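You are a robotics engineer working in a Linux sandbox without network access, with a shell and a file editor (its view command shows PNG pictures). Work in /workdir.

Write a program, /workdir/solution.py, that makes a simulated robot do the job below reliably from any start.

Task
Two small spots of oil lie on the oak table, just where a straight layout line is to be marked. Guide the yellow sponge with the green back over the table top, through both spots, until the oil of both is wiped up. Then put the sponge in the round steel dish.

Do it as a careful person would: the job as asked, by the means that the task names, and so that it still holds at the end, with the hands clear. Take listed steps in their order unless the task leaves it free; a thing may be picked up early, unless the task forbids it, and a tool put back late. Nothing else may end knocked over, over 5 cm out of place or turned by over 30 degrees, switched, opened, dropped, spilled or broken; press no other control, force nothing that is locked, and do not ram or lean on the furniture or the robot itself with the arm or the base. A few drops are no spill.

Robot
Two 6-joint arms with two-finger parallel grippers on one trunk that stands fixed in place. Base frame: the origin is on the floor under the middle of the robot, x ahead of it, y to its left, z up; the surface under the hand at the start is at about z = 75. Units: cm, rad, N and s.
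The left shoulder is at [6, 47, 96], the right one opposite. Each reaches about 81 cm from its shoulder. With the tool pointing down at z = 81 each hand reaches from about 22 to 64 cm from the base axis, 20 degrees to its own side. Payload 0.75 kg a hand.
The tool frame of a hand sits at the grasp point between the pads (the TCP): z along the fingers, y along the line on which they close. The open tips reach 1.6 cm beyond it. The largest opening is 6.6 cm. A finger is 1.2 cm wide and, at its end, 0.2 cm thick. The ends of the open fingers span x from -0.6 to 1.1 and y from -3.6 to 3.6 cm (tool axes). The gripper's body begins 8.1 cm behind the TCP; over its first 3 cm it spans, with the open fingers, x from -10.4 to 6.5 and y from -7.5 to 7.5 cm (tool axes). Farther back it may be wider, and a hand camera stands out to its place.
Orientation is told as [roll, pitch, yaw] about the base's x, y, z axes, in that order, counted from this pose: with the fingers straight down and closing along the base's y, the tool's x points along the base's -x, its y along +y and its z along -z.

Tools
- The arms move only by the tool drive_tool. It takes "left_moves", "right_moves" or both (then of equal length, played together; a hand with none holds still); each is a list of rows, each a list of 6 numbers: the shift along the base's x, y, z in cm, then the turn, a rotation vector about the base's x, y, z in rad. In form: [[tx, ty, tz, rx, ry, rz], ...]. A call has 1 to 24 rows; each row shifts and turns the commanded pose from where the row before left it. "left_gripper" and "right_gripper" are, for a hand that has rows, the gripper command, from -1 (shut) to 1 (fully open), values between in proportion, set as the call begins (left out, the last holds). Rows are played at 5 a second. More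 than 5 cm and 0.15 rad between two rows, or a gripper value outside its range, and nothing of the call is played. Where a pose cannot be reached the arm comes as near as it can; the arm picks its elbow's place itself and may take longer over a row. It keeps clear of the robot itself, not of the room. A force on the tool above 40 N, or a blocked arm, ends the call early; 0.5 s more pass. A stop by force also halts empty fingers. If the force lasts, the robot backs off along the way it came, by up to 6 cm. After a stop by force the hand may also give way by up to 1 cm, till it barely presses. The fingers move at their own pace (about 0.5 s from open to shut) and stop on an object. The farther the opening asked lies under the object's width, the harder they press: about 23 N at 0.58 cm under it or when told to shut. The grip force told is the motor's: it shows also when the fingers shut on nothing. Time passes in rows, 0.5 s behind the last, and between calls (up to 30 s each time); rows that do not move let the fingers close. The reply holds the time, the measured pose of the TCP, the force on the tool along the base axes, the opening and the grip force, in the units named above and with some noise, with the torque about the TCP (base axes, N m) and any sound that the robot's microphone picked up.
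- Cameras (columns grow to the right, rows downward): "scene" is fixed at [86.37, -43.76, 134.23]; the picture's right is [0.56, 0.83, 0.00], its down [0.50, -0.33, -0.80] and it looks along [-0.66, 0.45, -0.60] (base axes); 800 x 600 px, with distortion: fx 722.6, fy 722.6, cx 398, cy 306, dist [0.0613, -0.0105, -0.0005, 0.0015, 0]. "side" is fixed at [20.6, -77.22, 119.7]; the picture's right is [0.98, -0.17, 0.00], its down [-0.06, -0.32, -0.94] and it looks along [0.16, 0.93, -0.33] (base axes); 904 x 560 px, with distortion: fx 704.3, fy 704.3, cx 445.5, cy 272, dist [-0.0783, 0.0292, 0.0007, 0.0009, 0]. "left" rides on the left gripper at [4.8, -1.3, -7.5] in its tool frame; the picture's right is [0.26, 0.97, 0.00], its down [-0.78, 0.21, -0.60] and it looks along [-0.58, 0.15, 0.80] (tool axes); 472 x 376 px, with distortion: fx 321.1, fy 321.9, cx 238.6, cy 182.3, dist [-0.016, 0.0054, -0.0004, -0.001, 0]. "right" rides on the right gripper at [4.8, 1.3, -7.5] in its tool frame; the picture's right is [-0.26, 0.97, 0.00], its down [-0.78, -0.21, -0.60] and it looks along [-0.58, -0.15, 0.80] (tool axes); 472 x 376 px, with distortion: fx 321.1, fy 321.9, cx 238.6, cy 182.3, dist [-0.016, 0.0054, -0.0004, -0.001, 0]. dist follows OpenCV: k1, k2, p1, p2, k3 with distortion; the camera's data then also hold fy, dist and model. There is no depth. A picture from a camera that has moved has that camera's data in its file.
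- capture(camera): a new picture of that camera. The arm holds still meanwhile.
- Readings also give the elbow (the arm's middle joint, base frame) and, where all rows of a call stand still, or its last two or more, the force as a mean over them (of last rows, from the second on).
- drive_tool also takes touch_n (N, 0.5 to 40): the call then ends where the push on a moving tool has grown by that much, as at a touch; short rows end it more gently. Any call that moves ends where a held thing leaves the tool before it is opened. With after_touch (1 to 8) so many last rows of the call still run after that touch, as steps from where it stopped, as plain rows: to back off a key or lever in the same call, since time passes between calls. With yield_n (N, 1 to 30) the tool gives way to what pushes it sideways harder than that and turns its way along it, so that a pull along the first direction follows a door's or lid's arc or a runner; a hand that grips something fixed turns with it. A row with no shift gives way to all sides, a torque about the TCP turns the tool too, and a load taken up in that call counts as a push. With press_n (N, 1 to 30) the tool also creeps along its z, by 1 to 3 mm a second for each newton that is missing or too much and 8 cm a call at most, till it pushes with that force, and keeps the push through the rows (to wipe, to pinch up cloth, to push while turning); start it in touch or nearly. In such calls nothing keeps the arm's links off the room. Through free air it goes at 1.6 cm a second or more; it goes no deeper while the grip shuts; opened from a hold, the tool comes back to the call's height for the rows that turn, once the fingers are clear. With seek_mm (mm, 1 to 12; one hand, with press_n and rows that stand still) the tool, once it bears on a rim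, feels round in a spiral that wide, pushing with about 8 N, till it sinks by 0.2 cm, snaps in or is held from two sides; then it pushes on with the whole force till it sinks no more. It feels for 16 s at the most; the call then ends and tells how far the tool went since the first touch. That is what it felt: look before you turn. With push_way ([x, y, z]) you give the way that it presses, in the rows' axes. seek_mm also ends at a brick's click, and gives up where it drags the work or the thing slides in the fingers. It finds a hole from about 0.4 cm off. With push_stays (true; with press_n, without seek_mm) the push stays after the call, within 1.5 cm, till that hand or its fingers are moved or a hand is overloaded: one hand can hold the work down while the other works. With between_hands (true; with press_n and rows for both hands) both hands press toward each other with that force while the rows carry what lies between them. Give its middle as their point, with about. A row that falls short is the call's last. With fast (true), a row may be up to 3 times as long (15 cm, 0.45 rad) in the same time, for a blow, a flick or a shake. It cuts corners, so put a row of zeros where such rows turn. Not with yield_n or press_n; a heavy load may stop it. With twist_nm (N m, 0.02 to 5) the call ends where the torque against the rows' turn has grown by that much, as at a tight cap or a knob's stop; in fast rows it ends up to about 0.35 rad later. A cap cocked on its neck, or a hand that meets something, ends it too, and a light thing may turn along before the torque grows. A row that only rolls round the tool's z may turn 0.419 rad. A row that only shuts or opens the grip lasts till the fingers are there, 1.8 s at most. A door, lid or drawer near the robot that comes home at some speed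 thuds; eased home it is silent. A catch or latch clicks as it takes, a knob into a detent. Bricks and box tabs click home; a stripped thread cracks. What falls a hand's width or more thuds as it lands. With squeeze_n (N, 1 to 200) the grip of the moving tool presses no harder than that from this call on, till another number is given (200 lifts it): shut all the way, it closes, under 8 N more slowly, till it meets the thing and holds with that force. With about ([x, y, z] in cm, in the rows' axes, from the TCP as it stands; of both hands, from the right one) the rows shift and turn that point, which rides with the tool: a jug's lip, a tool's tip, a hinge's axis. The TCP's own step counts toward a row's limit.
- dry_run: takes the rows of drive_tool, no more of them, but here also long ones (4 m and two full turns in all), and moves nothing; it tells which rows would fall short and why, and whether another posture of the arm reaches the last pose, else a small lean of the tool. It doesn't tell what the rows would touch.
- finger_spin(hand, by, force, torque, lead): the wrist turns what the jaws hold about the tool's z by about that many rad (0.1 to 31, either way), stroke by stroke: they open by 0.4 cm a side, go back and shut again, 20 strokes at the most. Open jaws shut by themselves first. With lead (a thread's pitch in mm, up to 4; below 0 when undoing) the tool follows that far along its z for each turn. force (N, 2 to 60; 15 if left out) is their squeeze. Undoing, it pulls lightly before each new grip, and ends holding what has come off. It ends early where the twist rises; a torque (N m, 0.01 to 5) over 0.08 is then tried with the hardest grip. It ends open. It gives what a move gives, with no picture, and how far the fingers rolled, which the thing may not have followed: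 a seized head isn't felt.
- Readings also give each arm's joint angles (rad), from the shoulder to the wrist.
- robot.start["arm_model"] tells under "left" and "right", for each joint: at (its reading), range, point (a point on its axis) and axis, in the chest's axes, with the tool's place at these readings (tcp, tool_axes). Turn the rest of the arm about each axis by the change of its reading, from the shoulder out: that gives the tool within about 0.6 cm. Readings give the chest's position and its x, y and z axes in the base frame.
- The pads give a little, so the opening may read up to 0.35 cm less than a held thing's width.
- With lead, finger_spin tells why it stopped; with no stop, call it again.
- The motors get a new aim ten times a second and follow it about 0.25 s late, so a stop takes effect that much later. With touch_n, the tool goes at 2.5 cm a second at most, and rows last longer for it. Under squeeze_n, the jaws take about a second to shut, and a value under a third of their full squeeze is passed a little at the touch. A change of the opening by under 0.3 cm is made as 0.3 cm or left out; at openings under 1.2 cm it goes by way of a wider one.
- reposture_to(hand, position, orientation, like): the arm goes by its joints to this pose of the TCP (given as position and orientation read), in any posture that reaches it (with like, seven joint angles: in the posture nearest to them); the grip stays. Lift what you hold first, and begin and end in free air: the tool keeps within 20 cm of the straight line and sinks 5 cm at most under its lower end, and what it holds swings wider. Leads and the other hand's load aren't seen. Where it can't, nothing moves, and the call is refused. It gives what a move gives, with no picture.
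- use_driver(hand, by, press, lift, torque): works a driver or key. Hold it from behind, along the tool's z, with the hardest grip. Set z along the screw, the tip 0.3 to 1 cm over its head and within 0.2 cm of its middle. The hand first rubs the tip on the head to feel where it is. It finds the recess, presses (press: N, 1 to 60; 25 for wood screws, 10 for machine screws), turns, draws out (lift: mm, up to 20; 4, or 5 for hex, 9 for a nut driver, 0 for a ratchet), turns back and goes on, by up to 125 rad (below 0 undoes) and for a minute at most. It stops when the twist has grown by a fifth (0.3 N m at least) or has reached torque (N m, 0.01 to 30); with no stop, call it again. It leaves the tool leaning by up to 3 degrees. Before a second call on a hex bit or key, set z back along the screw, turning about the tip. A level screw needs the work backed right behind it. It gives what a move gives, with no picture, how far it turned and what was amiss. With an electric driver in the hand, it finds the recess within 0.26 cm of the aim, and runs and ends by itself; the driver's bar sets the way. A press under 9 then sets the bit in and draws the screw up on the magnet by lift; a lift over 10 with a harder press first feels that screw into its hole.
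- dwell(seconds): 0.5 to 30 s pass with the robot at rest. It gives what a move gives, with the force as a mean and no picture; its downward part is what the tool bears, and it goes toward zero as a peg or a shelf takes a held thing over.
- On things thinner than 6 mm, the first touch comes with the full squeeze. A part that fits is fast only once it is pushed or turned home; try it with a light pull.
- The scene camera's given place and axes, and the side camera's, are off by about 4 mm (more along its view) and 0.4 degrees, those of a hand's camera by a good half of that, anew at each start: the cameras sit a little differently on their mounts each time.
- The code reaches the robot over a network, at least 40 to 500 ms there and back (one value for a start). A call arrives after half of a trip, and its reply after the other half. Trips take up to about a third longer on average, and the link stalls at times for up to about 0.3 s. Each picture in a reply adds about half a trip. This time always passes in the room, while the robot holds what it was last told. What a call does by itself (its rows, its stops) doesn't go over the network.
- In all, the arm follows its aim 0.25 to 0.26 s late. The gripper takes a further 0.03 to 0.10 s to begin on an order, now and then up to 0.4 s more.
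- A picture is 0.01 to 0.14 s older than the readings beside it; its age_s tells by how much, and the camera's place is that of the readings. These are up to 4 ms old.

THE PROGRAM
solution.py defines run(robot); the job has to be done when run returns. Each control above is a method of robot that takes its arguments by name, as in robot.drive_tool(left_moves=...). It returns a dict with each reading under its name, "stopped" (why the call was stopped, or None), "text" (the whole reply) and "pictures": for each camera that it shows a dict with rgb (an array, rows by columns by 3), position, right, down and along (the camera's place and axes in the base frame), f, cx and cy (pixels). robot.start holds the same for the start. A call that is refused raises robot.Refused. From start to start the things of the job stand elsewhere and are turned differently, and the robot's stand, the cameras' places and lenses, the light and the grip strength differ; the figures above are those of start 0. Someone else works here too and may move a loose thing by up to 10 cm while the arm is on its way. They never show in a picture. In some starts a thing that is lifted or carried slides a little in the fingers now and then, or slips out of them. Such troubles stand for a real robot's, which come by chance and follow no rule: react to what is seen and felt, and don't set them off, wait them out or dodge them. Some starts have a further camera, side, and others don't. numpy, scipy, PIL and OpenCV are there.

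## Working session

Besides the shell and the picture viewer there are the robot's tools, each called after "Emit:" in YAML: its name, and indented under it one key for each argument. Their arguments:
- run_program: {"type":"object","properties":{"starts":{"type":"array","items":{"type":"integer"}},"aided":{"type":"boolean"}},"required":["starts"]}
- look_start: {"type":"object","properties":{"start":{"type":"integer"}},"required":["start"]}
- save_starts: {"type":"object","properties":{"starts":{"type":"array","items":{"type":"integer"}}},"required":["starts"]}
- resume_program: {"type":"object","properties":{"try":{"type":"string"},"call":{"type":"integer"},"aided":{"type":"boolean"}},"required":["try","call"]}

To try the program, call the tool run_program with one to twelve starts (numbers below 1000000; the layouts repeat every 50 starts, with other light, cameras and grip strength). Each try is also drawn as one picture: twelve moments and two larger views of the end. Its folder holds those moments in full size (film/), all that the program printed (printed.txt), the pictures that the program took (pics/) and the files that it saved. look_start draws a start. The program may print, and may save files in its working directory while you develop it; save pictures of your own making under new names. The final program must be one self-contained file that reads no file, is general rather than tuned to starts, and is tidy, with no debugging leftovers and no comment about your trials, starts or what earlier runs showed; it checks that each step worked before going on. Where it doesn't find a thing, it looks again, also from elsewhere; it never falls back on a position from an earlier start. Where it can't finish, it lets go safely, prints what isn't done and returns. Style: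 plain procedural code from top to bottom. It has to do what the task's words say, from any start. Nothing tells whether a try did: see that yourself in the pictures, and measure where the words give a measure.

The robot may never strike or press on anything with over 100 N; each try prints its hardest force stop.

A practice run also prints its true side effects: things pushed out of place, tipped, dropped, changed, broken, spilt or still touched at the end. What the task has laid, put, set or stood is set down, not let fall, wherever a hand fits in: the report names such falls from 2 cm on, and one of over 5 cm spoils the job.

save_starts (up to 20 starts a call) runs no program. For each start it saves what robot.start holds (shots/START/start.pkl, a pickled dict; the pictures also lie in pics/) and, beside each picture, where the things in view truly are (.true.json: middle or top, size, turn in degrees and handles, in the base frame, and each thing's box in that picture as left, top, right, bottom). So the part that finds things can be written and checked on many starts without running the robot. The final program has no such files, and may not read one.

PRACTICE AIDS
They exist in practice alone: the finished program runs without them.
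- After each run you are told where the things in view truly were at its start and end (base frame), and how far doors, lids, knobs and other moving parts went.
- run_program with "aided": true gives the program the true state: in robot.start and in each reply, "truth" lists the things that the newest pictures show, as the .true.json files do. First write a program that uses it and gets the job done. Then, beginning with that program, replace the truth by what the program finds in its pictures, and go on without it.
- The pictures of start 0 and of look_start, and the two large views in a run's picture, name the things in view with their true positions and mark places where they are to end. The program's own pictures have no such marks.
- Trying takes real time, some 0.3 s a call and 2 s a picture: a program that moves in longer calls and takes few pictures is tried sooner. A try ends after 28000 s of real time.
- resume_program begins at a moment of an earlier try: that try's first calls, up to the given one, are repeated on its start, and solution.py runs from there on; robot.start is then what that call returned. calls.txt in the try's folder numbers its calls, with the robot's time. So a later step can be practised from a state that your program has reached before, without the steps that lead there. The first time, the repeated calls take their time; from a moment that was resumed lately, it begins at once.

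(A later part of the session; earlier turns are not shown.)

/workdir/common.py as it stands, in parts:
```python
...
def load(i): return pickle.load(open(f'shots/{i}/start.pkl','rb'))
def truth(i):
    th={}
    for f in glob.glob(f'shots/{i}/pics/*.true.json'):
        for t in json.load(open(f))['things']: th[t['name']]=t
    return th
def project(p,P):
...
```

View /workdir/view/a.png

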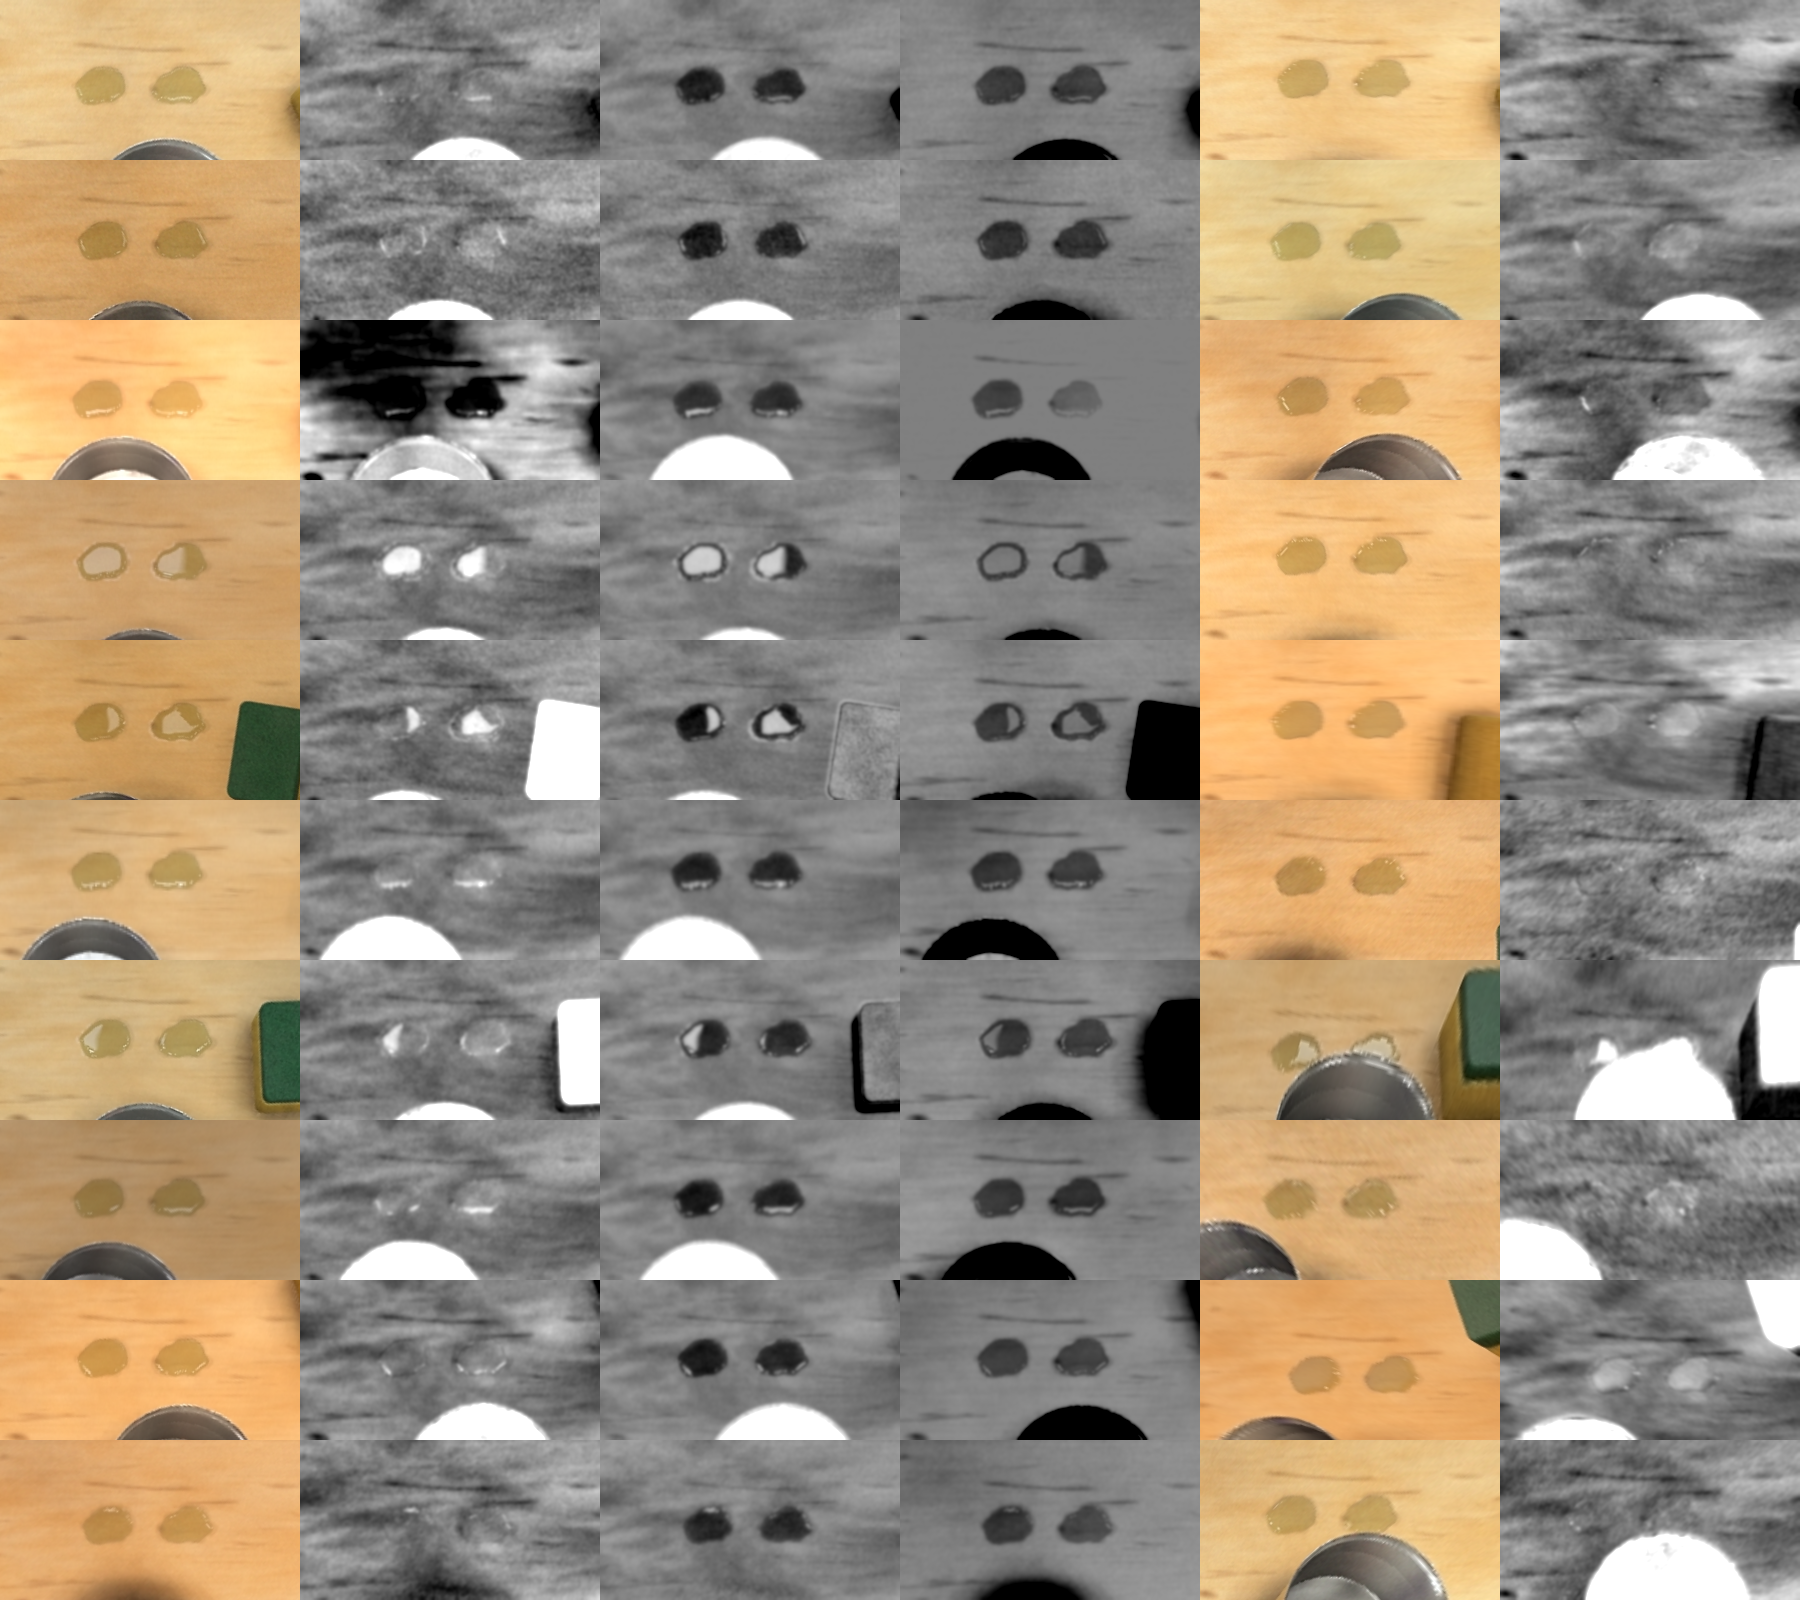

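```bash
cd /workdir; cat > det.py <<'EOF'
from common import *
from scipy.ndimage import map_coordinates, binary_fill_holes
from scipy.optimize import least_squares
TABLE=75.; CELL=0.15; AREA=(18.,-40.,70.,40.)
def plan_view(p,z):
    X,Y=np.meshgrid(np.arange(AREA[0],AREA[2],CELL),np.arange(AREA[1],AREA[3],CELL),indexing='ij')
    uv=np.nan_to_num(project(p,np.stack([X,Y,np.full_like(X,z)],-1)),nan=-1e4).astype(np.float32)
    h,w=p['rgb'].shape[:2]
    seen=(uv[...,0]>1)&(uv[...,0]<w-2)&(uv[...,1]>1)&(uv[...,1]<h-2)
    im=cv2.remap(p['rgb'],uv[...,0],uv[...,1],cv2.INTER_LINEAR,borderMode=cv2.BORDER_REPLICATE)
    L=np.log(cv2.GaussianBlur(im.astype(np.float32),(0,0),1.0)+5)
    warm=seen&(L[...,0]-L[...,2]>0.25)&(L[...,0]>np.log(110))
    wood=np.median(L[warm],0) if warm.sum()>100 else np.log([215,170,115])
    return L-wood,seen,im
def disc(r):
    n=int(r/CELL); return (np.hypot(*np.mgrid[-n:n+1,-n:n+1])<=r/CELL).astype(np.uint8)
def oil_map(p):
    L,seen,im=plan_view(p,TABLE)
    blue=L[...,2]-L[...,1]; green=L[...,1]-L[...,0]
    top=seen&(abs(green)<0.2)&(blue>-0.45)&(blue<0.28)&(L[...,1]>-0.6)
    def local(f):
        u=np.where(top,np.clip(f*200+128,0,255),128).astype(np.uint8)
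        return f-(cv2.medianBlur(u,81).astype(np.float32)-128)/200
    blue=local(blue); dark=-local(L[...,1])
    top=cv2.erode(top.astype(np.uint8),disc(0.3))>0
    return blue,dark,top,im
def find_spots(p):
    blue,dark,top,im=oil_map(p)
    m=top&((abs(blue)>0.075)|(dark>0.09)&(blue<0.0))&(dark<0.35)
    m=binary_fill_holes(cv2.morphologyEx(m.astype(np.uint8),cv2.MORPH_CLOSE,disc(0.3)))
    m=cv2.morphologyEx(m.astype(np.uint8),cv2.MORPH_OPEN,disc(0.9))
    n,lab=cv2.connectedComponents(m); out=[]
    for k in range(1,n):
        b=(lab==k).astype(np.uint8); area=b.sum()*CELL**2
        ij=np.argwhere(b); (_,_),wh,_=cv2.minAreaRect(ij.astype(np.float32))
        if not(5<area<35 and max(wh)*CELL<8): continue
        ring=(cv2.dilate(b,disc(1.1))-cv2.dilate(b,disc(0.5)))>0
        clean=(top&(abs(blue)<0.06)&(dark<0.08))[ring].mean()
        out.append((ij.mean(0)*CELL+AREA[:2],area,clean,np.median(abs(blue[b>0]))))
    return out,m,im
def find_dish(p):
    L,seen,im=plan_view(p,TABLE+4.2)
    grey=np.clip((L[...,2]-L[...,0]-0.12)/0.2,0,1)*(L[...,1]-L[...,0]<0.55)*(L[...,1]>-1.25)*seen
    grey=grey.astype(np.float32)
    r=np.hypot(*np.mgrid[-60:61,-60:61])*CELL
    inner=(r<7.0)/np.sum(r<7.0); ring=(r>7.7)&(r<8.9)
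    sc=cv2.filter2D(grey,-1,(inner-ring/ring.sum()).astype(np.float32),borderType=cv2.BORDER_CONSTANT)
    c=np.array(np.unravel_index(np.argmax(sc),sc.shape),float)
    a=np.linspace(0,2*np.pi,120,endpoint=False); u=np.c_[np.cos(a),np.sin(a)]
    rr=np.arange(6.2,8.8,0.1)
    ij=c+rr[None,:,None]/CELL*u[:,None]
    prof=map_coordinates(grey,[ij[...,0],ij[...,1]],order=1)
    vis=map_coordinates(seen.astype(np.float32),[ij[:,-1,0],ij[:,-1,1]],order=1)>0.9
    ok=(prof[:,:3].mean(1)>0.7)&(prof[:,-4:].mean(1)<0.2)&vis
    e=c*CELL+u[ok]*(rr[0]-0.05+0.1*prof[ok].sum(1))[:,None]
    if ok.sum()<10: return None
    r=least_squares(lambda q:np.r_[np.linalg.norm(e-q[:2],axis=1)-q[2],(q[2]-7.45)*3],np.r_[c*CELL,7.4],loss='cauchy',f_scale=0.1)
    return r.x[:2]+AREA[:2],r.x[2],sc.max(),(abs(r.fun[:-1])<0.2).sum()/120
if __name__=='__main__':
    np.set_printoptions(precision=1,suppress=True)
    for i in sorted(int(d) for d in os.listdir('shots')):
        s=load(i); t=truth(i); off=np.array(t['hex key']['centre'][:2])-[49.5,24]
        for cam in ('scene','side'):
            if cam not in s['pictures']: continue
            p=s['pictures'][cam]
            sp,m,im=find_spots(p); d=find_dish(p)
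            print(i,cam,'dish',None if d is None else (d[0]-t['steel parts dish']['centre'][:2],'%.2f %.2f %.2f'%d[1:]),[(c-off,'%.0f %.2f %.2f'%(a,cl,b)) for c,a,cl,b in sp])
EOF
time python3 det.py | sed 's/array//g'
```

```text
0 scene dish (([0.4, 0. ]), '7.51 1.00 1.00') [(([21.8,  1.2]), '8 0.39 0.04'), (([ 22. , -35.7]), '7 0.30 0.04'), (([ 22.2, -31.1]), '8 0.39 0.06'), (([ 36.5, -13.9]), '15 1.00 0.17'), (([36.5, -6.2]), '14 1.00 0.15'), (([ 52.9, -18.5]), '12 0.49 0.06')]
0 side dish (([-0.1,  0.2]), '7.51 0.97 0.89') [(([21.3, 16.2]), '10 0.42 0.08'), (([35.9, -5.9]), '15 1.00 0.10'), (([ 35.8, -13.8]), '16 0.98 0.13'), (([ 46.5, -16.6]), '6 0.45 0.06'), (([ 52.9, -18.4]), '13 0.38 0.09'), (([58.9, 39.2]), '5 0.16 0.05'), (([ 58.9, -16.8]), '10 0.15 0.03'), (([65.4, 17.3]), '16 0.26 0.22'), (([66. , 31.7]), '17 0.35 0.15')]
1 scene dish (([0.2, 0.2]), '7.50 1.00 1.00') [(([ 21.2, -31.4]), '7 0.38 0.06'), (([ 21.3, -12.3]), '12 0.34 0.03'), (([21.7, 16.1]), '14 0.43 0.09'), (([21.4, 21.2]), '5 0.36 0.05'), (([21.5, 32.2]), '13 0.43 0.04'), (([36.1, -6. ]), '16 0.99 0.14'), (([ 36.1, -13.9]), '15 0.99 0.18')]
1 side dish (([ 0.3, -0.1]), '7.52 0.99 0.94') [(([21.7, 15.8]), '10 0.44 0.09'), (([21.5, 21.5]), '6 0.41 0.04'), (([ 36.2, -13.9]), '15 0.96 0.16'), (([36.3, -6.1]), '15 1.00 0.12'), (([ 51.9, -19.8]), '10 0.45 0.08'), (([62.6, 32.3]), '13 0.43 0.24')]
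2 scene dish (([0. , 0.3]), '7.52 1.00 1.00') [(([36., -6.]), '15 0.97 0.15'), (([ 36. , -13.7]), '14 1.00 0.18'), (([40.3, 19.7]), '12 0.47 0.02')]
2 side dish (([ 0.2, -0.6]), '7.47 1.00 1.00') [(([ 36.1, -14.4]), '15 1.00 0.15'), (([36.1, -6.6]), '15 0.98 0.13'), (([37.5, 15.8]), '6 0.00 0.40'), (([ 46.9, -16.8]), '5 0.37 0.04'), (([ 52.5, -17.8]), '18 0.49 0.05')]
3 scene dish (([-0.5, -0.5]), '7.64 0.99 0.92') [(([ 20.2, -32.4]), '9 0.39 0.06'), (([ 35.2, -14.6]), '16 1.00 0.15'), (([35.1, -6.7]), '15 1.00 0.14'), (([ 52.8, -19.7]), '9 0.39 0.05')]
3 side dish (([ 0.2, -0. ]), '7.50 0.99 0.88') [(([ 21.6, -31.4]), '7 0.41 0.05'), (([21.4, 32.7]), '9 0.39 0.02'), (([36.1, -6.2]), '16 0.98 0.08'), (([ 36.1, -14. ]), '16 1.00 0.11'), (([ 52.4, -18.9]), '16 0.45 0.06'), (([51.2, 12.7]), '12 0.45 0.05'), (([58.4, 38.6]), '9 0.16 0.02')]
4 scene dish (([ 0.3, -0.5]), '7.56 1.00 1.00') [(([25.1, 14.4]), '24 0.60 0.05'), (([36. , -6.5]), '16 0.97 0.12'), (([ 36.1, -14.4]), '16 0.99 0.15'), (([48.7,  6.3]), '12 0.47 0.05')]
4 side dish (([-0.3,  0. ]), '7.55 0.99 0.94') [(([35.6, -6. ]), '16 0.94 0.08'), (([ 35.6, -13.9]), '16 0.97 0.11'), (([37.8,  3.2]), '5 0.47 0.05'), (([40.8,  6.9]), '18 0.00 0.37'), (([63.2, 24. ]), '22 0.37 0.17'), (([62.7, 36.1]), '18 0.45 0.14')]
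5 scene dish (([-0.5, -0.6]), '7.52 1.00 0.99') [(([35.3, -6.9]), '15 0.99 0.12'), (([ 35.4, -14.8]), '15 1.00 0.15'), (([43.4, 16.9]), '14 0.51 0.03'), (([ 52.8, -19.4]), '11 0.42 0.07'), (([57.3, 33. ]), '11 0.18 0.03')]
5 side dish (([ 0.5, -0.6]), '7.50 0.99 0.87') [(([36.6, -6.4]), '15 0.75 0.13'), (([ 36.3, -14.4]), '13 1.00 0.11')]
6 scene dish (([0.5, 0.3]), '7.47 1.00 0.93') [(([22.4, 15.4]), '11 0.50 0.11'), (([36.5, -5.8]), '15 0.99 0.15'), (([ 36.5, -13.6]), '15 0.98 0.18'), (([ 54.8, -16.7]), '8 0.35 0.05')]
6 side dish (([ 0.4, -0.7]), '7.42 0.99 0.90') [(([22.3, 14.8]), '12 0.53 0.08'), (([ 36.5, -14.4]), '14 1.00 0.14'), (([36.3, -6.7]), '15 0.99 0.13'), (([39. ,  4.3]), '7 0.26 0.08'), (([ 53.4, -17.6]), '16 0.43 0.07')]
7 scene dish (([1.9, 0.7]), '7.42 1.00 1.00') [(([22.9, 26.9]), '7 0.37 0.05'), (([22.8, 33.9]), '10 0.40 0.04'), (([22.9, 43.7]), '6 0.43 0.05'), (([ 23.4, -12.1]), '10 0.29 0.03'), (([ 23.7, -29.4]), '13 0.40 0.04'), (([37.9, -5.6]), '15 0.98 0.13'), (([ 38. , -13.4]), '15 0.99 0.15'), (([ 48.8, -10.2]), '5 0.41 0.02'), (([49.6, 14.6]), '9 0.43 0.05'), (([52. , 11.1]), '5 0.41 0.04'), (([ 54.7, -26.1]), '5 0.33 0.02')]
7 side dish (([-0.4, -0.1]), '7.63 0.98 0.93') [(([ 20.6, -13.9]), '12 0.25 0.03'), (([ 20.6, -30.4]), '14 0.41 0.05'), (([20.6,  6.3]), '8 0.33 0.02'), (([47.4, 14.3]), '9 0.43 0.04'), (([50.1, 10.5]), '6 0.38 0.04'), (([ 52.4, -27.2]), '14 0.50 0.02'), (([ 59.4, -22.6]), '7 0.25 0.05')]
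8 scene dish (([-0. , -0.3]), '7.41 1.00 1.00') [(([24.9, 11.7]), '11 0.59 0.04'), (([25.5, 25. ]), '21 0.58 0.04'), (([ 35.9, -14.2]), '16 1.00 0.11'), (([35.7, -6.4]), '13 0.97 0.14'), (([ 51.6, -20. ]), '10 0.45 0.05')]
8 side dish (([-0.2,  0.2]), '7.56 0.97 0.94') [(([ 35.6, -13.8]), '16 1.00 0.12'), (([35.6, -5.8]), '16 0.98 0.14'), (([ 51.8, -19.6]), '14 0.50 0.11'), (([ 53.1, -12.8]), '9 0.00 0.11'), (([ 61.7, -15.3]), '20 0.38 0.26'), (([68.8, 33.8]), '8 0.82 0.05')]
9 scene dish (([0.7, 0.5]), '7.46 1.00 0.93') [(([22.4, 32.6]), '8 0.30 0.05'), (([ 36.7, -13.5]), '15 0.98 0.17'), (([36.7, -5.7]), '15 1.00 0.14'), (([38.3, 12.7]), '14 0.51 0.02')]
9 side dish (([-0.4, -0.1]), '7.55 1.00 1.00') [(([35.5, -6.2]), '13 1.00 0.13'), (([ 35.8, -14. ]), '12 0.98 0.15'), (([41. ,  3.2]), '7 0.46 0.08'), (([ 52.5, -18.9]), '13 0.47 0.06'), (([68.5, 32.4]), '6 0.34 0.01')]
10 scene dish (([0.1, 0.2]), '7.48 1.00 1.00') [(([ 21.8, -31. ]), '8 0.39 0.06'), (([21.9, 24.9]), '10 0.40 0.04'), (([22. , 17.8]), '8 0.35 0.06'), (([36.1, -5.8]), '13 0.92 0.13'), (([ 36.1, -13.7]), '14 1.00 0.09'), (([46.4, 15.4]), '13 0.44 0.04'), (([ 52.1, -18.7]), '15 0.46 0.05'), (([58.1, 34. ]), '7 0.13 0.04')]
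10 side dish (([-0.6,  0.1]), '7.46 0.84 0.51') [(([35.5, -6. ]), '16 0.97 0.13'), (([ 35.5, -13.9]), '16 0.97 0.16'), (([39.7, 13.9]), '15 0.00 0.34'), (([48.5, -8.4]), '7 0.00 0.04'), (([ 51.6, -18.7]), '17 0.44 0.05'), (([58.2, 33.8]), '7 0.18 0.02')]
11 scene dish (([-0.6,  0.6]), '7.46 0.93 0.89') [(([35.4, -5.7]), '15 0.98 0.15'), (([ 35.5, -13.5]), '15 0.99 0.17'), (([ 52.3, -23. ]), '8 0.43 0.03')]
11 side dish (([ 0.1, -0.2]), '7.55 1.00 1.00') [(([36. , -6.4]), '16 0.98 0.14'), (([ 36. , -14.1]), '16 0.95 0.15')]
12 scene dish (([0.2, 0.1]), '7.52 1.00 1.00') [(([22.2, 25.4]), '10 0.30 0.02'), (([36.1, -6.2]), '14 0.97 0.12'), (([ 36.2, -14.1]), '15 1.00 0.15'), (([38.7,  9.9]), '12 0.48 0.04')]
12 side dish (([ 0.1, -0.5]), '7.57 0.91 0.67') [(([22.3, 15.2]), '17 0.51 0.04'), (([35.9, -6.4]), '15 0.99 0.04'), (([ 36. , -14.3]), '15 0.98 0.08'), (([39.6,  5.1]), '14 0.00 0.41'), (([ 51.9, -19.5]), '17 0.41 0.05'), (([59.2, 38.4]), '7 0.20 0.04')]
13 scene dish (([ 0. , -0.1]), '7.48 1.00 1.00') [(([ 21.2, -43.2]), '7 0.39 0.06'), (([ 21.3, -32.6]), '14 0.40 0.06'), (([ 35.9, -14. ]), '15 0.97 0.17'), (([35.8, -6.1]), '14 1.00 0.15'), (([41.9,  3.7]), '6 0.44 0.05'), (([47.7, 11.3]), '7 0.39 0.04'), (([ 50.6, -21.2]), '11 0.43 0.03')]
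13 side dish (([-0.4, -0.5]), '7.40 0.99 0.84') [(([21.4, 14.5]), '13 0.39 0.06'), (([ 35.7, -14.2]), '15 0.98 0.10'), (([35.6, -6.6]), '15 1.00 0.07'), (([ 41.6, -30.6]), '7 0.47 0.09'), (([ 51.2, -21.4]), '13 0.50 0.06'), (([58.3, 33.7]), '9 0.31 0.04'), (([ 59. , -17.3]), '5 0.01 0.03'), (([66.8, 18.6]), '10 0.40 0.20')]
14 scene dish (([-0.5,  0.2]), '7.59 1.00 1.00') [(([20.7, 18. ]), '15 0.41 0.08'), (([20.3, 25. ]), '9 0.39 0.04'), (([20.3, 30.4]), '8 0.40 0.06'), (([35.2, -5.9]), '15 1.00 0.14'), (([ 35.3, -13.7]), '15 0.98 0.16'), (([36.4,  5. ]), '12 0.49 0.05'), (([ 52.9, -16.7]), '11 0.39 0.04')]
14 side dish (([-0.1, -0.2]), '7.50 0.99 0.90') [(([ 21.4, -30.9]), '9 0.39 0.05'), (([ 21.1, -12.2]), '6 0.39 0.02'), (([35.8, -6.1]), '16 0.99 0.09'), (([ 35.8, -13.9]), '15 0.98 0.12'), (([36.7,  4.3]), '8 0.25 0.07'), (([ 52.6, -16.6]), '17 0.51 0.04')]
15 scene dish (([0.2, 0.2]), '7.48 1.00 0.97') [(([ 21.7, -31.1]), '8 0.39 0.07'), (([36.1, -6. ]), '14 1.00 0.13'), (([ 36.2, -13.8]), '14 0.99 0.15'), (([46.3, 18.3]), '13 0.36 0.03'), (([51.2, 12.8]), '8 0.46 0.08'), (([ 54. , -18.4]), '6 0.40 0.05')]
15 side dish (([ 0.1, -0.5]), '7.43 1.00 1.00') [(([ 21.8, -30.9]), '8 0.43 0.06'), (([36.1, -6.5]), '15 0.99 0.08'), (([ 36.2, -14.3]), '15 0.97 0.11'), (([ 41.8, -29.9]), '6 0.38 0.09'), (([ 53. , -18.8]), '12 0.46 0.08'), (([ 59.3, -17.5]), '7 0.14 0.03')]
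16 scene dish (([-0.3, -0.2]), '7.49 1.00 1.00') [(([35.6, -6.4]), '14 0.99 0.12'), (([ 35.7, -14.2]), '15 1.00 0.16'), (([ 46. , -17.4]), '6 0.42 0.04'), (([48.3,  5.7]), '9 0.43 0.03'), (([ 52. , -18.3]), '16 0.45 0.06')]
16 side dish (([-0. , -0.1]), '7.51 1.00 0.98') [(([21.8, 15.6]), '11 0.58 0.08'), (([35.9, -6.1]), '15 0.99 0.11'), (([ 35.9, -13.9]), '15 0.97 0.15'), (([48.4,  6.1]), '8 0.28 0.03'), (([ 51.8, -18. ]), '15 0.53 0.06'), (([63. , 22.4]), '14 0.39 0.15'), (([63.7, 31.2]), '8 0.26 0.18')]
17 scene dish (([-0.5,  0.3]), '7.56 1.00 1.00') [(([20.1, 30.7]), '11 0.42 0.05'), (([ 35.4, -13.6]), '16 1.00 0.13'), (([35.2, -5.7]), '15 0.99 0.14'), (([47.5,  9.3]), '9 0.43 0.04'), (([57.2, 37.3]), '18 0.11 0.05')]
17 side dish (([0.4, 0.9]), '7.60 0.92 0.67') [(([21.7, 16.6]), '7 0.42 0.07'), (([36.1, -5.3]), '16 0.99 0.08'), (([ 36.1, -13.1]), '15 0.98 0.11'), (([39.6,  2.1]), '7 0.39 0.05'), (([41. ,  7.5]), '12 0.00 0.39'), (([ 51.2, -25.7]), '11 0.53 0.05'), (([59.5, 38.7]), '6 0.09 0.04')]
18 scene dish (([-0.3, -0.4]), '7.57 0.99 1.00') [(([20.6, 15. ]), '9 0.53 0.08'), (([35.3, -6.6]), '15 0.99 0.16'), (([ 35.5, -14.6]), '16 0.99 0.18'), (([ 46.1, -17.4]), '5 0.44 0.03'), (([ 51.8, -19.4]), '16 0.47 0.05'), (([56.6, 37.4]), '7 0.08 0.06')]
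18 side dish (([ 0.3, -0.3]), '7.45 0.97 0.75') [(([22. , 14.6]), '10 0.47 0.11'), (([36.2, -6.5]), '15 0.99 0.12'), (([ 36.3, -14.4]), '14 0.92 0.13'), (([46.1, 14.7]), '6 0.37 0.09'), (([51. , 14.4]), '5 0.44 0.10')]
19 scene dish (([ 0.8, -0.2]), '7.55 1.00 0.98') [(([22.3, 15. ]), '10 0.49 0.09'), (([36.7, -6.3]), '16 0.99 0.15'), (([ 36.7, -14.1]), '15 0.99 0.16'), (([ 47.1, -22.3]), '5 0.32 0.04'), (([ 53.9, -23.4]), '5 0.44 0.04')]
19 side dish (([-0.3, -0.1]), '7.54 0.97 0.84') [(([20.8, 10.1]), '7 0.23 0.03'), (([35.7, -6.2]), '14 0.96 0.02')]
20 scene dish (([-0.2,  0.2]), '7.53 1.00 1.00') [(([ 20.9, -42.2]), '7 0.39 0.05'), (([ 21.1, -30.4]), '11 0.40 0.06'), (([21.4, 17.4]), '15 0.40 0.07'), (([20.9, 25. ]), '10 0.38 0.04'), (([ 35.7, -13.9]), '15 0.99 0.17'), (([35.6, -6. ]), '14 1.00 0.16'), (([50.2, 15.4]), '15 0.41 0.05')]
20 side dish (([-0. ,  0.4]), '7.57 0.99 0.84') [(([21.1,  2. ]), '8 0.36 0.02'), (([ 21.5, -42.4]), '11 0.34 0.07'), (([ 21.7, -10.3]), '6 0.44 0.04'), (([35.9, -5.5]), '15 0.69 0.09'), (([ 36. , -13.6]), '13 0.99 0.11'), (([50.1, 15.4]), '7 0.26 0.07'), (([ 54.1, -18.5]), '15 0.37 0.04')]
21 scene dish (([-0.3, -0.1]), '7.51 1.00 1.00') [(([ 21. , -30.5]), '14 0.42 0.04'), (([ 35.6, -14.1]), '15 1.00 0.17'), (([35.5, -6.3]), '13 1.00 0.16'), (([ 52.7, -16.5]), '12 0.41 0.03')]
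21 side dish (([ 0.2, -0.4]), '7.51 0.98 0.84') [(([ 21.5, -31.3]), '17 0.41 0.04'), (([36.1, -6.6]), '15 0.70 0.11'), (([ 36.3, -14.4]), '17 0.68 0.12'), (([ 53.5, -16.7]), '11 0.40 0.03')]
22 scene dish (([0.5, 0.3]), '7.54 1.00 0.97') [(([ 21.7, -42.9]), '9 0.42 0.06'), (([ 21.8, -30.9]), '10 0.36 0.06'), (([ 22.1, -11.5]), '7 0.39 0.03'), (([36.4, -5.7]), '15 0.99 0.14'), (([ 36.5, -13.6]), '15 1.00 0.16'), (([ 52. , -18.7]), '14 0.47 0.05')]
22 side dish (([-0.2, -0. ]), '7.55 0.99 0.94') [(([ 20.8, -43.3]), '7 0.43 0.04'), (([ 20.8, -33.1]), '15 0.38 0.04'), (([ 20.9, -12.4]), '8 0.35 0.02'), (([21.3, 17.1]), '17 0.41 0.07'), (([ 35.7, -14.2]), '16 1.00 0.13'), (([35.7, -6.3]), '16 1.00 0.13')]
23 scene dish (([ 0.4, -0.4]), '7.50 1.00 0.97') [(([ 22. , -31.4]), '8 0.39 0.06'), (([ 21.9, -11.5]), '7 0.37 0.02'), (([ 36.5, -14.5]), '15 1.00 0.16'), (([36.4, -6.8]), '14 0.99 0.14')]
23 side dish (([-0.6,  0. ]), '7.57 0.99 0.93') [(([ 20.2, -30.3]), '13 0.39 0.05'), (([ 20.6, -11.7]), '7 0.38 0.03'), (([ 35.1, -13.7]), '14 1.00 0.11'), (([35. , -5.9]), '15 1.00 0.11'), (([ 50.9, -18.9]), '14 0.49 0.05'), (([56.4, 37.6]), '12 0.09 0.05')]
24 scene dish (([-0.6, -0.3]), '7.64 0.98 1.00') [(([19.8, 32.8]), '15 0.51 0.04'), (([34.9, -6.5]), '14 0.97 0.15'), (([ 34.9, -14.4]), '13 0.98 0.16'), (([44.2, 14.3]), '7 0.36 0.06')]
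24 side dish (([-0.5,  0.2]), '7.50 0.84 0.69') [(([ 35.7, -14. ]), '15 0.98 0.11'), (([35.7, -6.3]), '14 0.99 0.12')]
25 scene dish (([-0.1, -0.1]), '7.54 1.00 1.00') [(([20.5, 30.1]), '10 0.41 0.05'), (([21. , 15.5]), '12 0.43 0.09'), (([ 21.1, -32.2]), '7 0.39 0.06'), (([35.7, -6.5]), '14 1.00 0.16'), (([ 35.8, -14.4]), '15 1.00 0.15'), (([46.8, 14.7]), '7 0.42 0.05')]
25 side dish (([-0.2, -0.1]), '7.52 0.99 0.95') [(([ 21.1, -31.6]), '9 0.40 0.06'), (([ 21.2, -10.6]), '9 0.39 0.03'), (([35.7, -6.2]), '15 0.76 0.10'), (([ 50.9, -20.6]), '14 0.45 0.04')]
26 scene dish (([0.8, 0.2]), '7.52 1.00 0.97') [(([ 22.1, -42.4]), '10 0.44 0.06'), (([ 22.2, -29.7]), '14 0.39 0.05'), (([ 22.3, -11.7]), '7 0.38 0.04'), (([36.6, -5.9]), '14 1.00 0.15'), (([ 36.8, -13.8]), '15 1.00 0.16'), (([48.8, 12.1]), '16 0.52 0.06'), (([ 53.4, -18.6]), '13 0.44 0.04')]
26 side dish (([0.4, 0.1]), '7.53 0.98 0.95') [(([ 21.3, -42.5]), '10 0.44 0.06'), (([21.5,  3.4]), '10 0.38 0.03'), (([21.6, 32.8]), '6 0.43 0.03'), (([ 36.2, -13.7]), '15 1.00 0.14'), (([36.2, -5.9]), '15 1.00 0.13'), (([41.9, 11.4]), '7 0.00 0.37'), (([48.4, 11.8]), '14 0.53 0.05'), (([ 52.4, -18.7]), '17 0.44 0.05'), (([57.4, 13.7]), '6 0.11 0.08')]
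27 scene dish (([-0.6,  0. ]), '7.47 0.93 0.82') [(([35.6, -6. ]), '15 1.00 0.14'), (([ 35.6, -13.9]), '15 0.98 0.17'), (([ 40.4, -28.5]), '7 0.43 0.09'), (([ 51.7, -18.6]), '9 0.45 0.07')]
27 side dish (([ 0.4, -0.4]), '7.53 1.00 1.00') [(([21.5, 43.7]), '6 0.42 0.04'), (([ 22. , -32.2]), '10 0.46 0.06'), (([36.3, -6.5]), '15 1.00 0.13'), (([ 36.5, -14.4]), '15 1.00 0.16'), (([44.2, 18.5]), '6 0.47 0.03'), (([ 53.2, -19. ]), '7 0.42 0.07')]
28 scene dish (([-0.1,  0.1]), '7.57 1.00 1.00') [(([ 20.9, -31. ]), '10 0.40 0.06'), (([ 35.6, -13.9]), '15 1.00 0.17'), (([35.6, -6. ]), '15 1.00 0.14'), (([47.4, 15.3]), '7 0.41 0.07')]
28 side dish (([ 0.1, -0.3]), '7.42 0.79 0.53') [(([ 35.9, -14.3]), '15 0.98 0.11'), (([35.9, -6.5]), '15 0.97 0.12'), (([39.4, 12.9]), '23 0.18 0.36'), (([ 52.1, -19. ]), '13 0.52 0.05')]
29 scene dish (([0.1, 0.5]), '7.60 0.99 1.00') [(([35.8, -5.6]), '15 1.00 0.14'), (([ 35.8, -13.4]), '15 1.00 0.13'), (([44.8,  4.3]), '9 0.50 0.01'), (([ 51.7, -18.9]), '10 0.46 0.05'), (([58.1, 37.4]), '19 0.19 0.05')]
29 side dish (([ 1.1, -0.5]), '7.45 0.92 0.67') [(([ 22.6, -35.6]), '6 0.24 0.05'), (([ 23.1, -30.8]), '9 0.42 0.06'), (([ 37.2, -14.5]), '14 0.68 0.11'), (([55.6, -1.9]), '13 0.03 0.09')]
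30 scene dish (([-0.3, -0.5]), '7.56 1.00 0.96') [(([ 35.6, -14.6]), '16 1.00 0.14'), (([35.5, -6.7]), '15 0.98 0.14'), (([ 52.6, -19.1]), '5 0.41 0.03')]
30 side dish (([0.2, 0.3]), '7.53 0.99 0.86') [(([25.2, 25.2]), '16 0.62 0.03'), (([25.2, 37.9]), '10 0.44 0.06'), (([25.6, 10.6]), '10 0.54 0.02'), (([ 26.1, -31.8]), '14 0.44 0.03'), (([26.8, 17.7]), '9 0.42 0.02'), (([ 36.2, -13.8]), '15 1.00 0.11'), (([36.1, -5.9]), '15 0.99 0.11')]
31 scene dish (([ 0.4, -0.2]), '7.47 1.00 1.00') [(([ 36.3, -14.2]), '15 0.97 0.15'), (([36.1, -6.4]), '13 0.98 0.14'), (([36.7,  9.9]), '18 0.41 0.05'), (([ 53.2, -25.8]), '13 0.35 0.04')]
31 side dish (([-0.4, -0. ]), '7.55 0.99 0.98') [(([20.5, 23.5]), '19 0.21 0.03'), (([20.8, 13.2]), '6 0.22 0.06'), (([35.2, -5.8]), '15 0.96 0.11'), (([ 35.5, -13.9]), '15 0.81 0.13'), (([ 52.1, -25.5]), '18 0.42 0.05'), (([ 58.7, -21.2]), '6 0.22 0.05')]
32 scene dish (([-0. ,  0.4]), '7.45 1.00 1.00') [(([21.6, 33. ]), '9 0.15 0.03'), (([36. , -5.9]), '15 0.99 0.16'), (([ 36. , -13.6]), '15 0.99 0.18'), (([36.2, 10.1]), '10 0.42 0.04'), (([46.3,  9.1]), '25 0.19 0.03')]
32 side dish (([-0.1, -0.3]), '7.67 0.89 0.73') [(([35.6, -6.1]), '11 0.90 0.14'), (([ 54. , -26.5]), '8 0.45 0.04'), (([57.5, 36.6]), '17 0.23 0.20'), (([ 59.3, -21.8]), '7 0.15 0.06')]
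33 scene dish (([-0.4,  0.6]), '7.45 1.00 1.00') [(([ 21. , -30.3]), '9 0.39 0.06'), (([ 20.9, -10.1]), '8 0.38 0.03'), (([20.7, 34.8]), '7 0.39 0.04'), (([ 35.6, -13.3]), '15 0.98 0.17'), (([35.5, -5.8]), '13 0.98 0.15'), (([47.6, 12.8]), '15 0.52 0.05'), (([ 53.4, -18.3]), '7 0.35 0.04')]
33 side dish (([ 0., -0.]), '7.50 1.00 1.00') [(([ 21.3, -32.7]), '13 0.41 0.06'), (([ 21.5, -12.4]), '5 0.32 0.04'), (([35.8, -6. ]), '14 1.00 0.13'), (([ 35.9, -14. ]), '16 0.99 0.14'), (([ 52.3, -19. ]), '20 0.42 0.07')]
34 scene dish (([-0.1, -0.1]), '7.57 1.00 1.00') [(([21.1, 15.6]), '12 0.40 0.08'), (([ 21.3, -31.5]), '6 0.41 0.05'), (([35.8, -6.3]), '16 0.99 0.13'), (([ 35.8, -14. ]), '15 0.99 0.18'), (([41.6, 21.1]), '14 0.55 0.03'), (([ 52.1, -23.9]), '10 0.41 0.02'), (([57.6, 36.2]), '23 0.09 0.05')]
34 side dish (([ 0.1, -0.9]), '7.62 0.97 0.91') [(([ 21. , -33.8]), '14 0.41 0.05'), (([ 21. , -13.3]), '8 0.34 0.03'), (([20.8, 21.7]), '10 0.42 0.04'), (([21.4, 15.1]), '8 0.45 0.09'), (([35.9, -7. ]), '16 0.99 0.10'), (([ 35.9, -15. ]), '15 1.00 0.14'), (([43.3, 19.2]), '5 0.52 0.02')]
35 scene dish (([ 0.3, -0.1]), '7.49 1.00 1.00') [(([22. , 16.6]), '18 0.43 0.07'), (([ 21.7, -31.7]), '5 0.42 0.06'), (([ 21.8, -11.5]), '6 0.39 0.03'), (([ 36.2, -14. ]), '15 0.99 0.17'), (([36.1, -6.3]), '14 0.99 0.11'), (([45.7, 11.6]), '11 0.45 0.02'), (([ 46.9, -16.5]), '5 0.42 0.03'), (([ 52.8, -17.1]), '17 0.47 0.06'), (([58.3, 33.9]), '8 0.18 0.05')]
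35 side dish (([ 0.1, -0.1]), '7.52 1.00 0.97') [(([ 20.9, -43.1]), '8 0.43 0.05'), (([ 21.2, -31.9]), '8 0.35 0.06'), (([36. , -6.1]), '14 0.99 0.13'), (([ 36.1, -14.1]), '15 0.70 0.13'), (([45.6, 11.8]), '13 0.42 0.04')]
36 scene dish (([-0.2,  0.2]), '7.51 1.00 1.00') [(([ 21.3, -31.5]), '12 0.43 0.07'), (([35.7, -5.8]), '14 1.00 0.16'), (([ 35.8, -13.7]), '15 1.00 0.18'), (([ 52.7, -15.6]), '13 0.43 0.04')]
36 side dish (([1.2, 1.5]), '7.33 1.00 0.98') [(([23.3, 26.3]), '11 0.23 0.04'), (([ 23.3, -29.2]), '8 0.39 0.04'), (([23.3, 17.1]), '10 0.42 0.10'), (([37.4, -3.8]), '7 0.74 0.03'), (([47.7, -6.5]), '15 0.25 0.04'), (([54.9, -6.8]), '11 0.15 0.05')]
37 scene dish (([-0.1,  0.3]), '7.50 1.00 0.93') [(([ 21.1, -31. ]), '8 0.42 0.06'), (([ 21.2, -10.9]), '7 0.35 0.04'), (([21.3, 17.6]), '17 0.41 0.07'), (([ 35.8, -13.7]), '16 0.98 0.16'), (([35.7, -5.9]), '14 1.00 0.15'), (([ 51.6, -18.9]), '11 0.44 0.05')]
37 side dish (([0.2, 0.4]), '7.48 0.99 0.82') [(([ 21.5, -31.1]), '6 0.38 0.04'), (([ 21.6, -11.7]), '9 0.37 0.02'), (([22.1, 17.5]), '15 0.43 0.07'), (([36.1, -5.9]), '15 1.00 0.12'), (([ 36.2, -13.7]), '16 1.00 0.13'), (([38.5, 10.9]), '9 0.49 0.05')]
38 scene dish (([0.4, 0.8]), '7.45 1.00 0.93') [(([33.5, 21.1]), '5 0.45 0.04'), (([36.4, -5.5]), '14 0.98 0.14'), (([ 36.4, -13.3]), '14 0.99 0.15'), (([56.1, 17.7]), '10 0.18 0.09')]
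38 side dish (([-0.4, -0.9]), '7.54 0.96 0.90') [(([35.4, -7. ]), '15 0.73 0.11'), (([ 35.4, -14.8]), '15 1.00 0.12'), (([ 49.8, -21.1]), '6 0.39 0.08'), (([ 52.4, -14.1]), '6 0.00 0.08'), (([ 56.2, -23.8]), '6 0.42 0.08'), (([68.1, 33.7]), '15 0.47 0.02')]
39 scene dish (([-0.5, -0.3]), '7.51 1.00 1.00') [(([21.5, 15. ]), '13 0.49 0.11'), (([ 35.5, -14.3]), '16 0.98 0.18'), (([35.5, -6.4]), '16 0.99 0.15'), (([36.8,  3.2]), '13 0.45 0.05'), (([39.8,  9.4]), '7 0.46 0.07'), (([ 45.9, -12.3]), '8 0.48 0.03'), (([ 51.5, -10.7]), '8 0.46 0.02')]
39 side dish (([-0.2, -0.3]), '7.48 0.98 0.82') [(([21.2, 15.2]), '10 0.53 0.08'), (([35.6, -6.4]), '14 0.95 0.05'), (([ 35.6, -14.5]), '15 1.00 0.04'), (([ 46.3, -12.2]), '8 0.48 0.05'), (([ 51.4, -11. ]), '11 0.39 0.02'), (([61.4,  9.8]), '18 0.52 0.22')]
real	0m8.855s
user	0m6.990s
sys	0m1.488s
```

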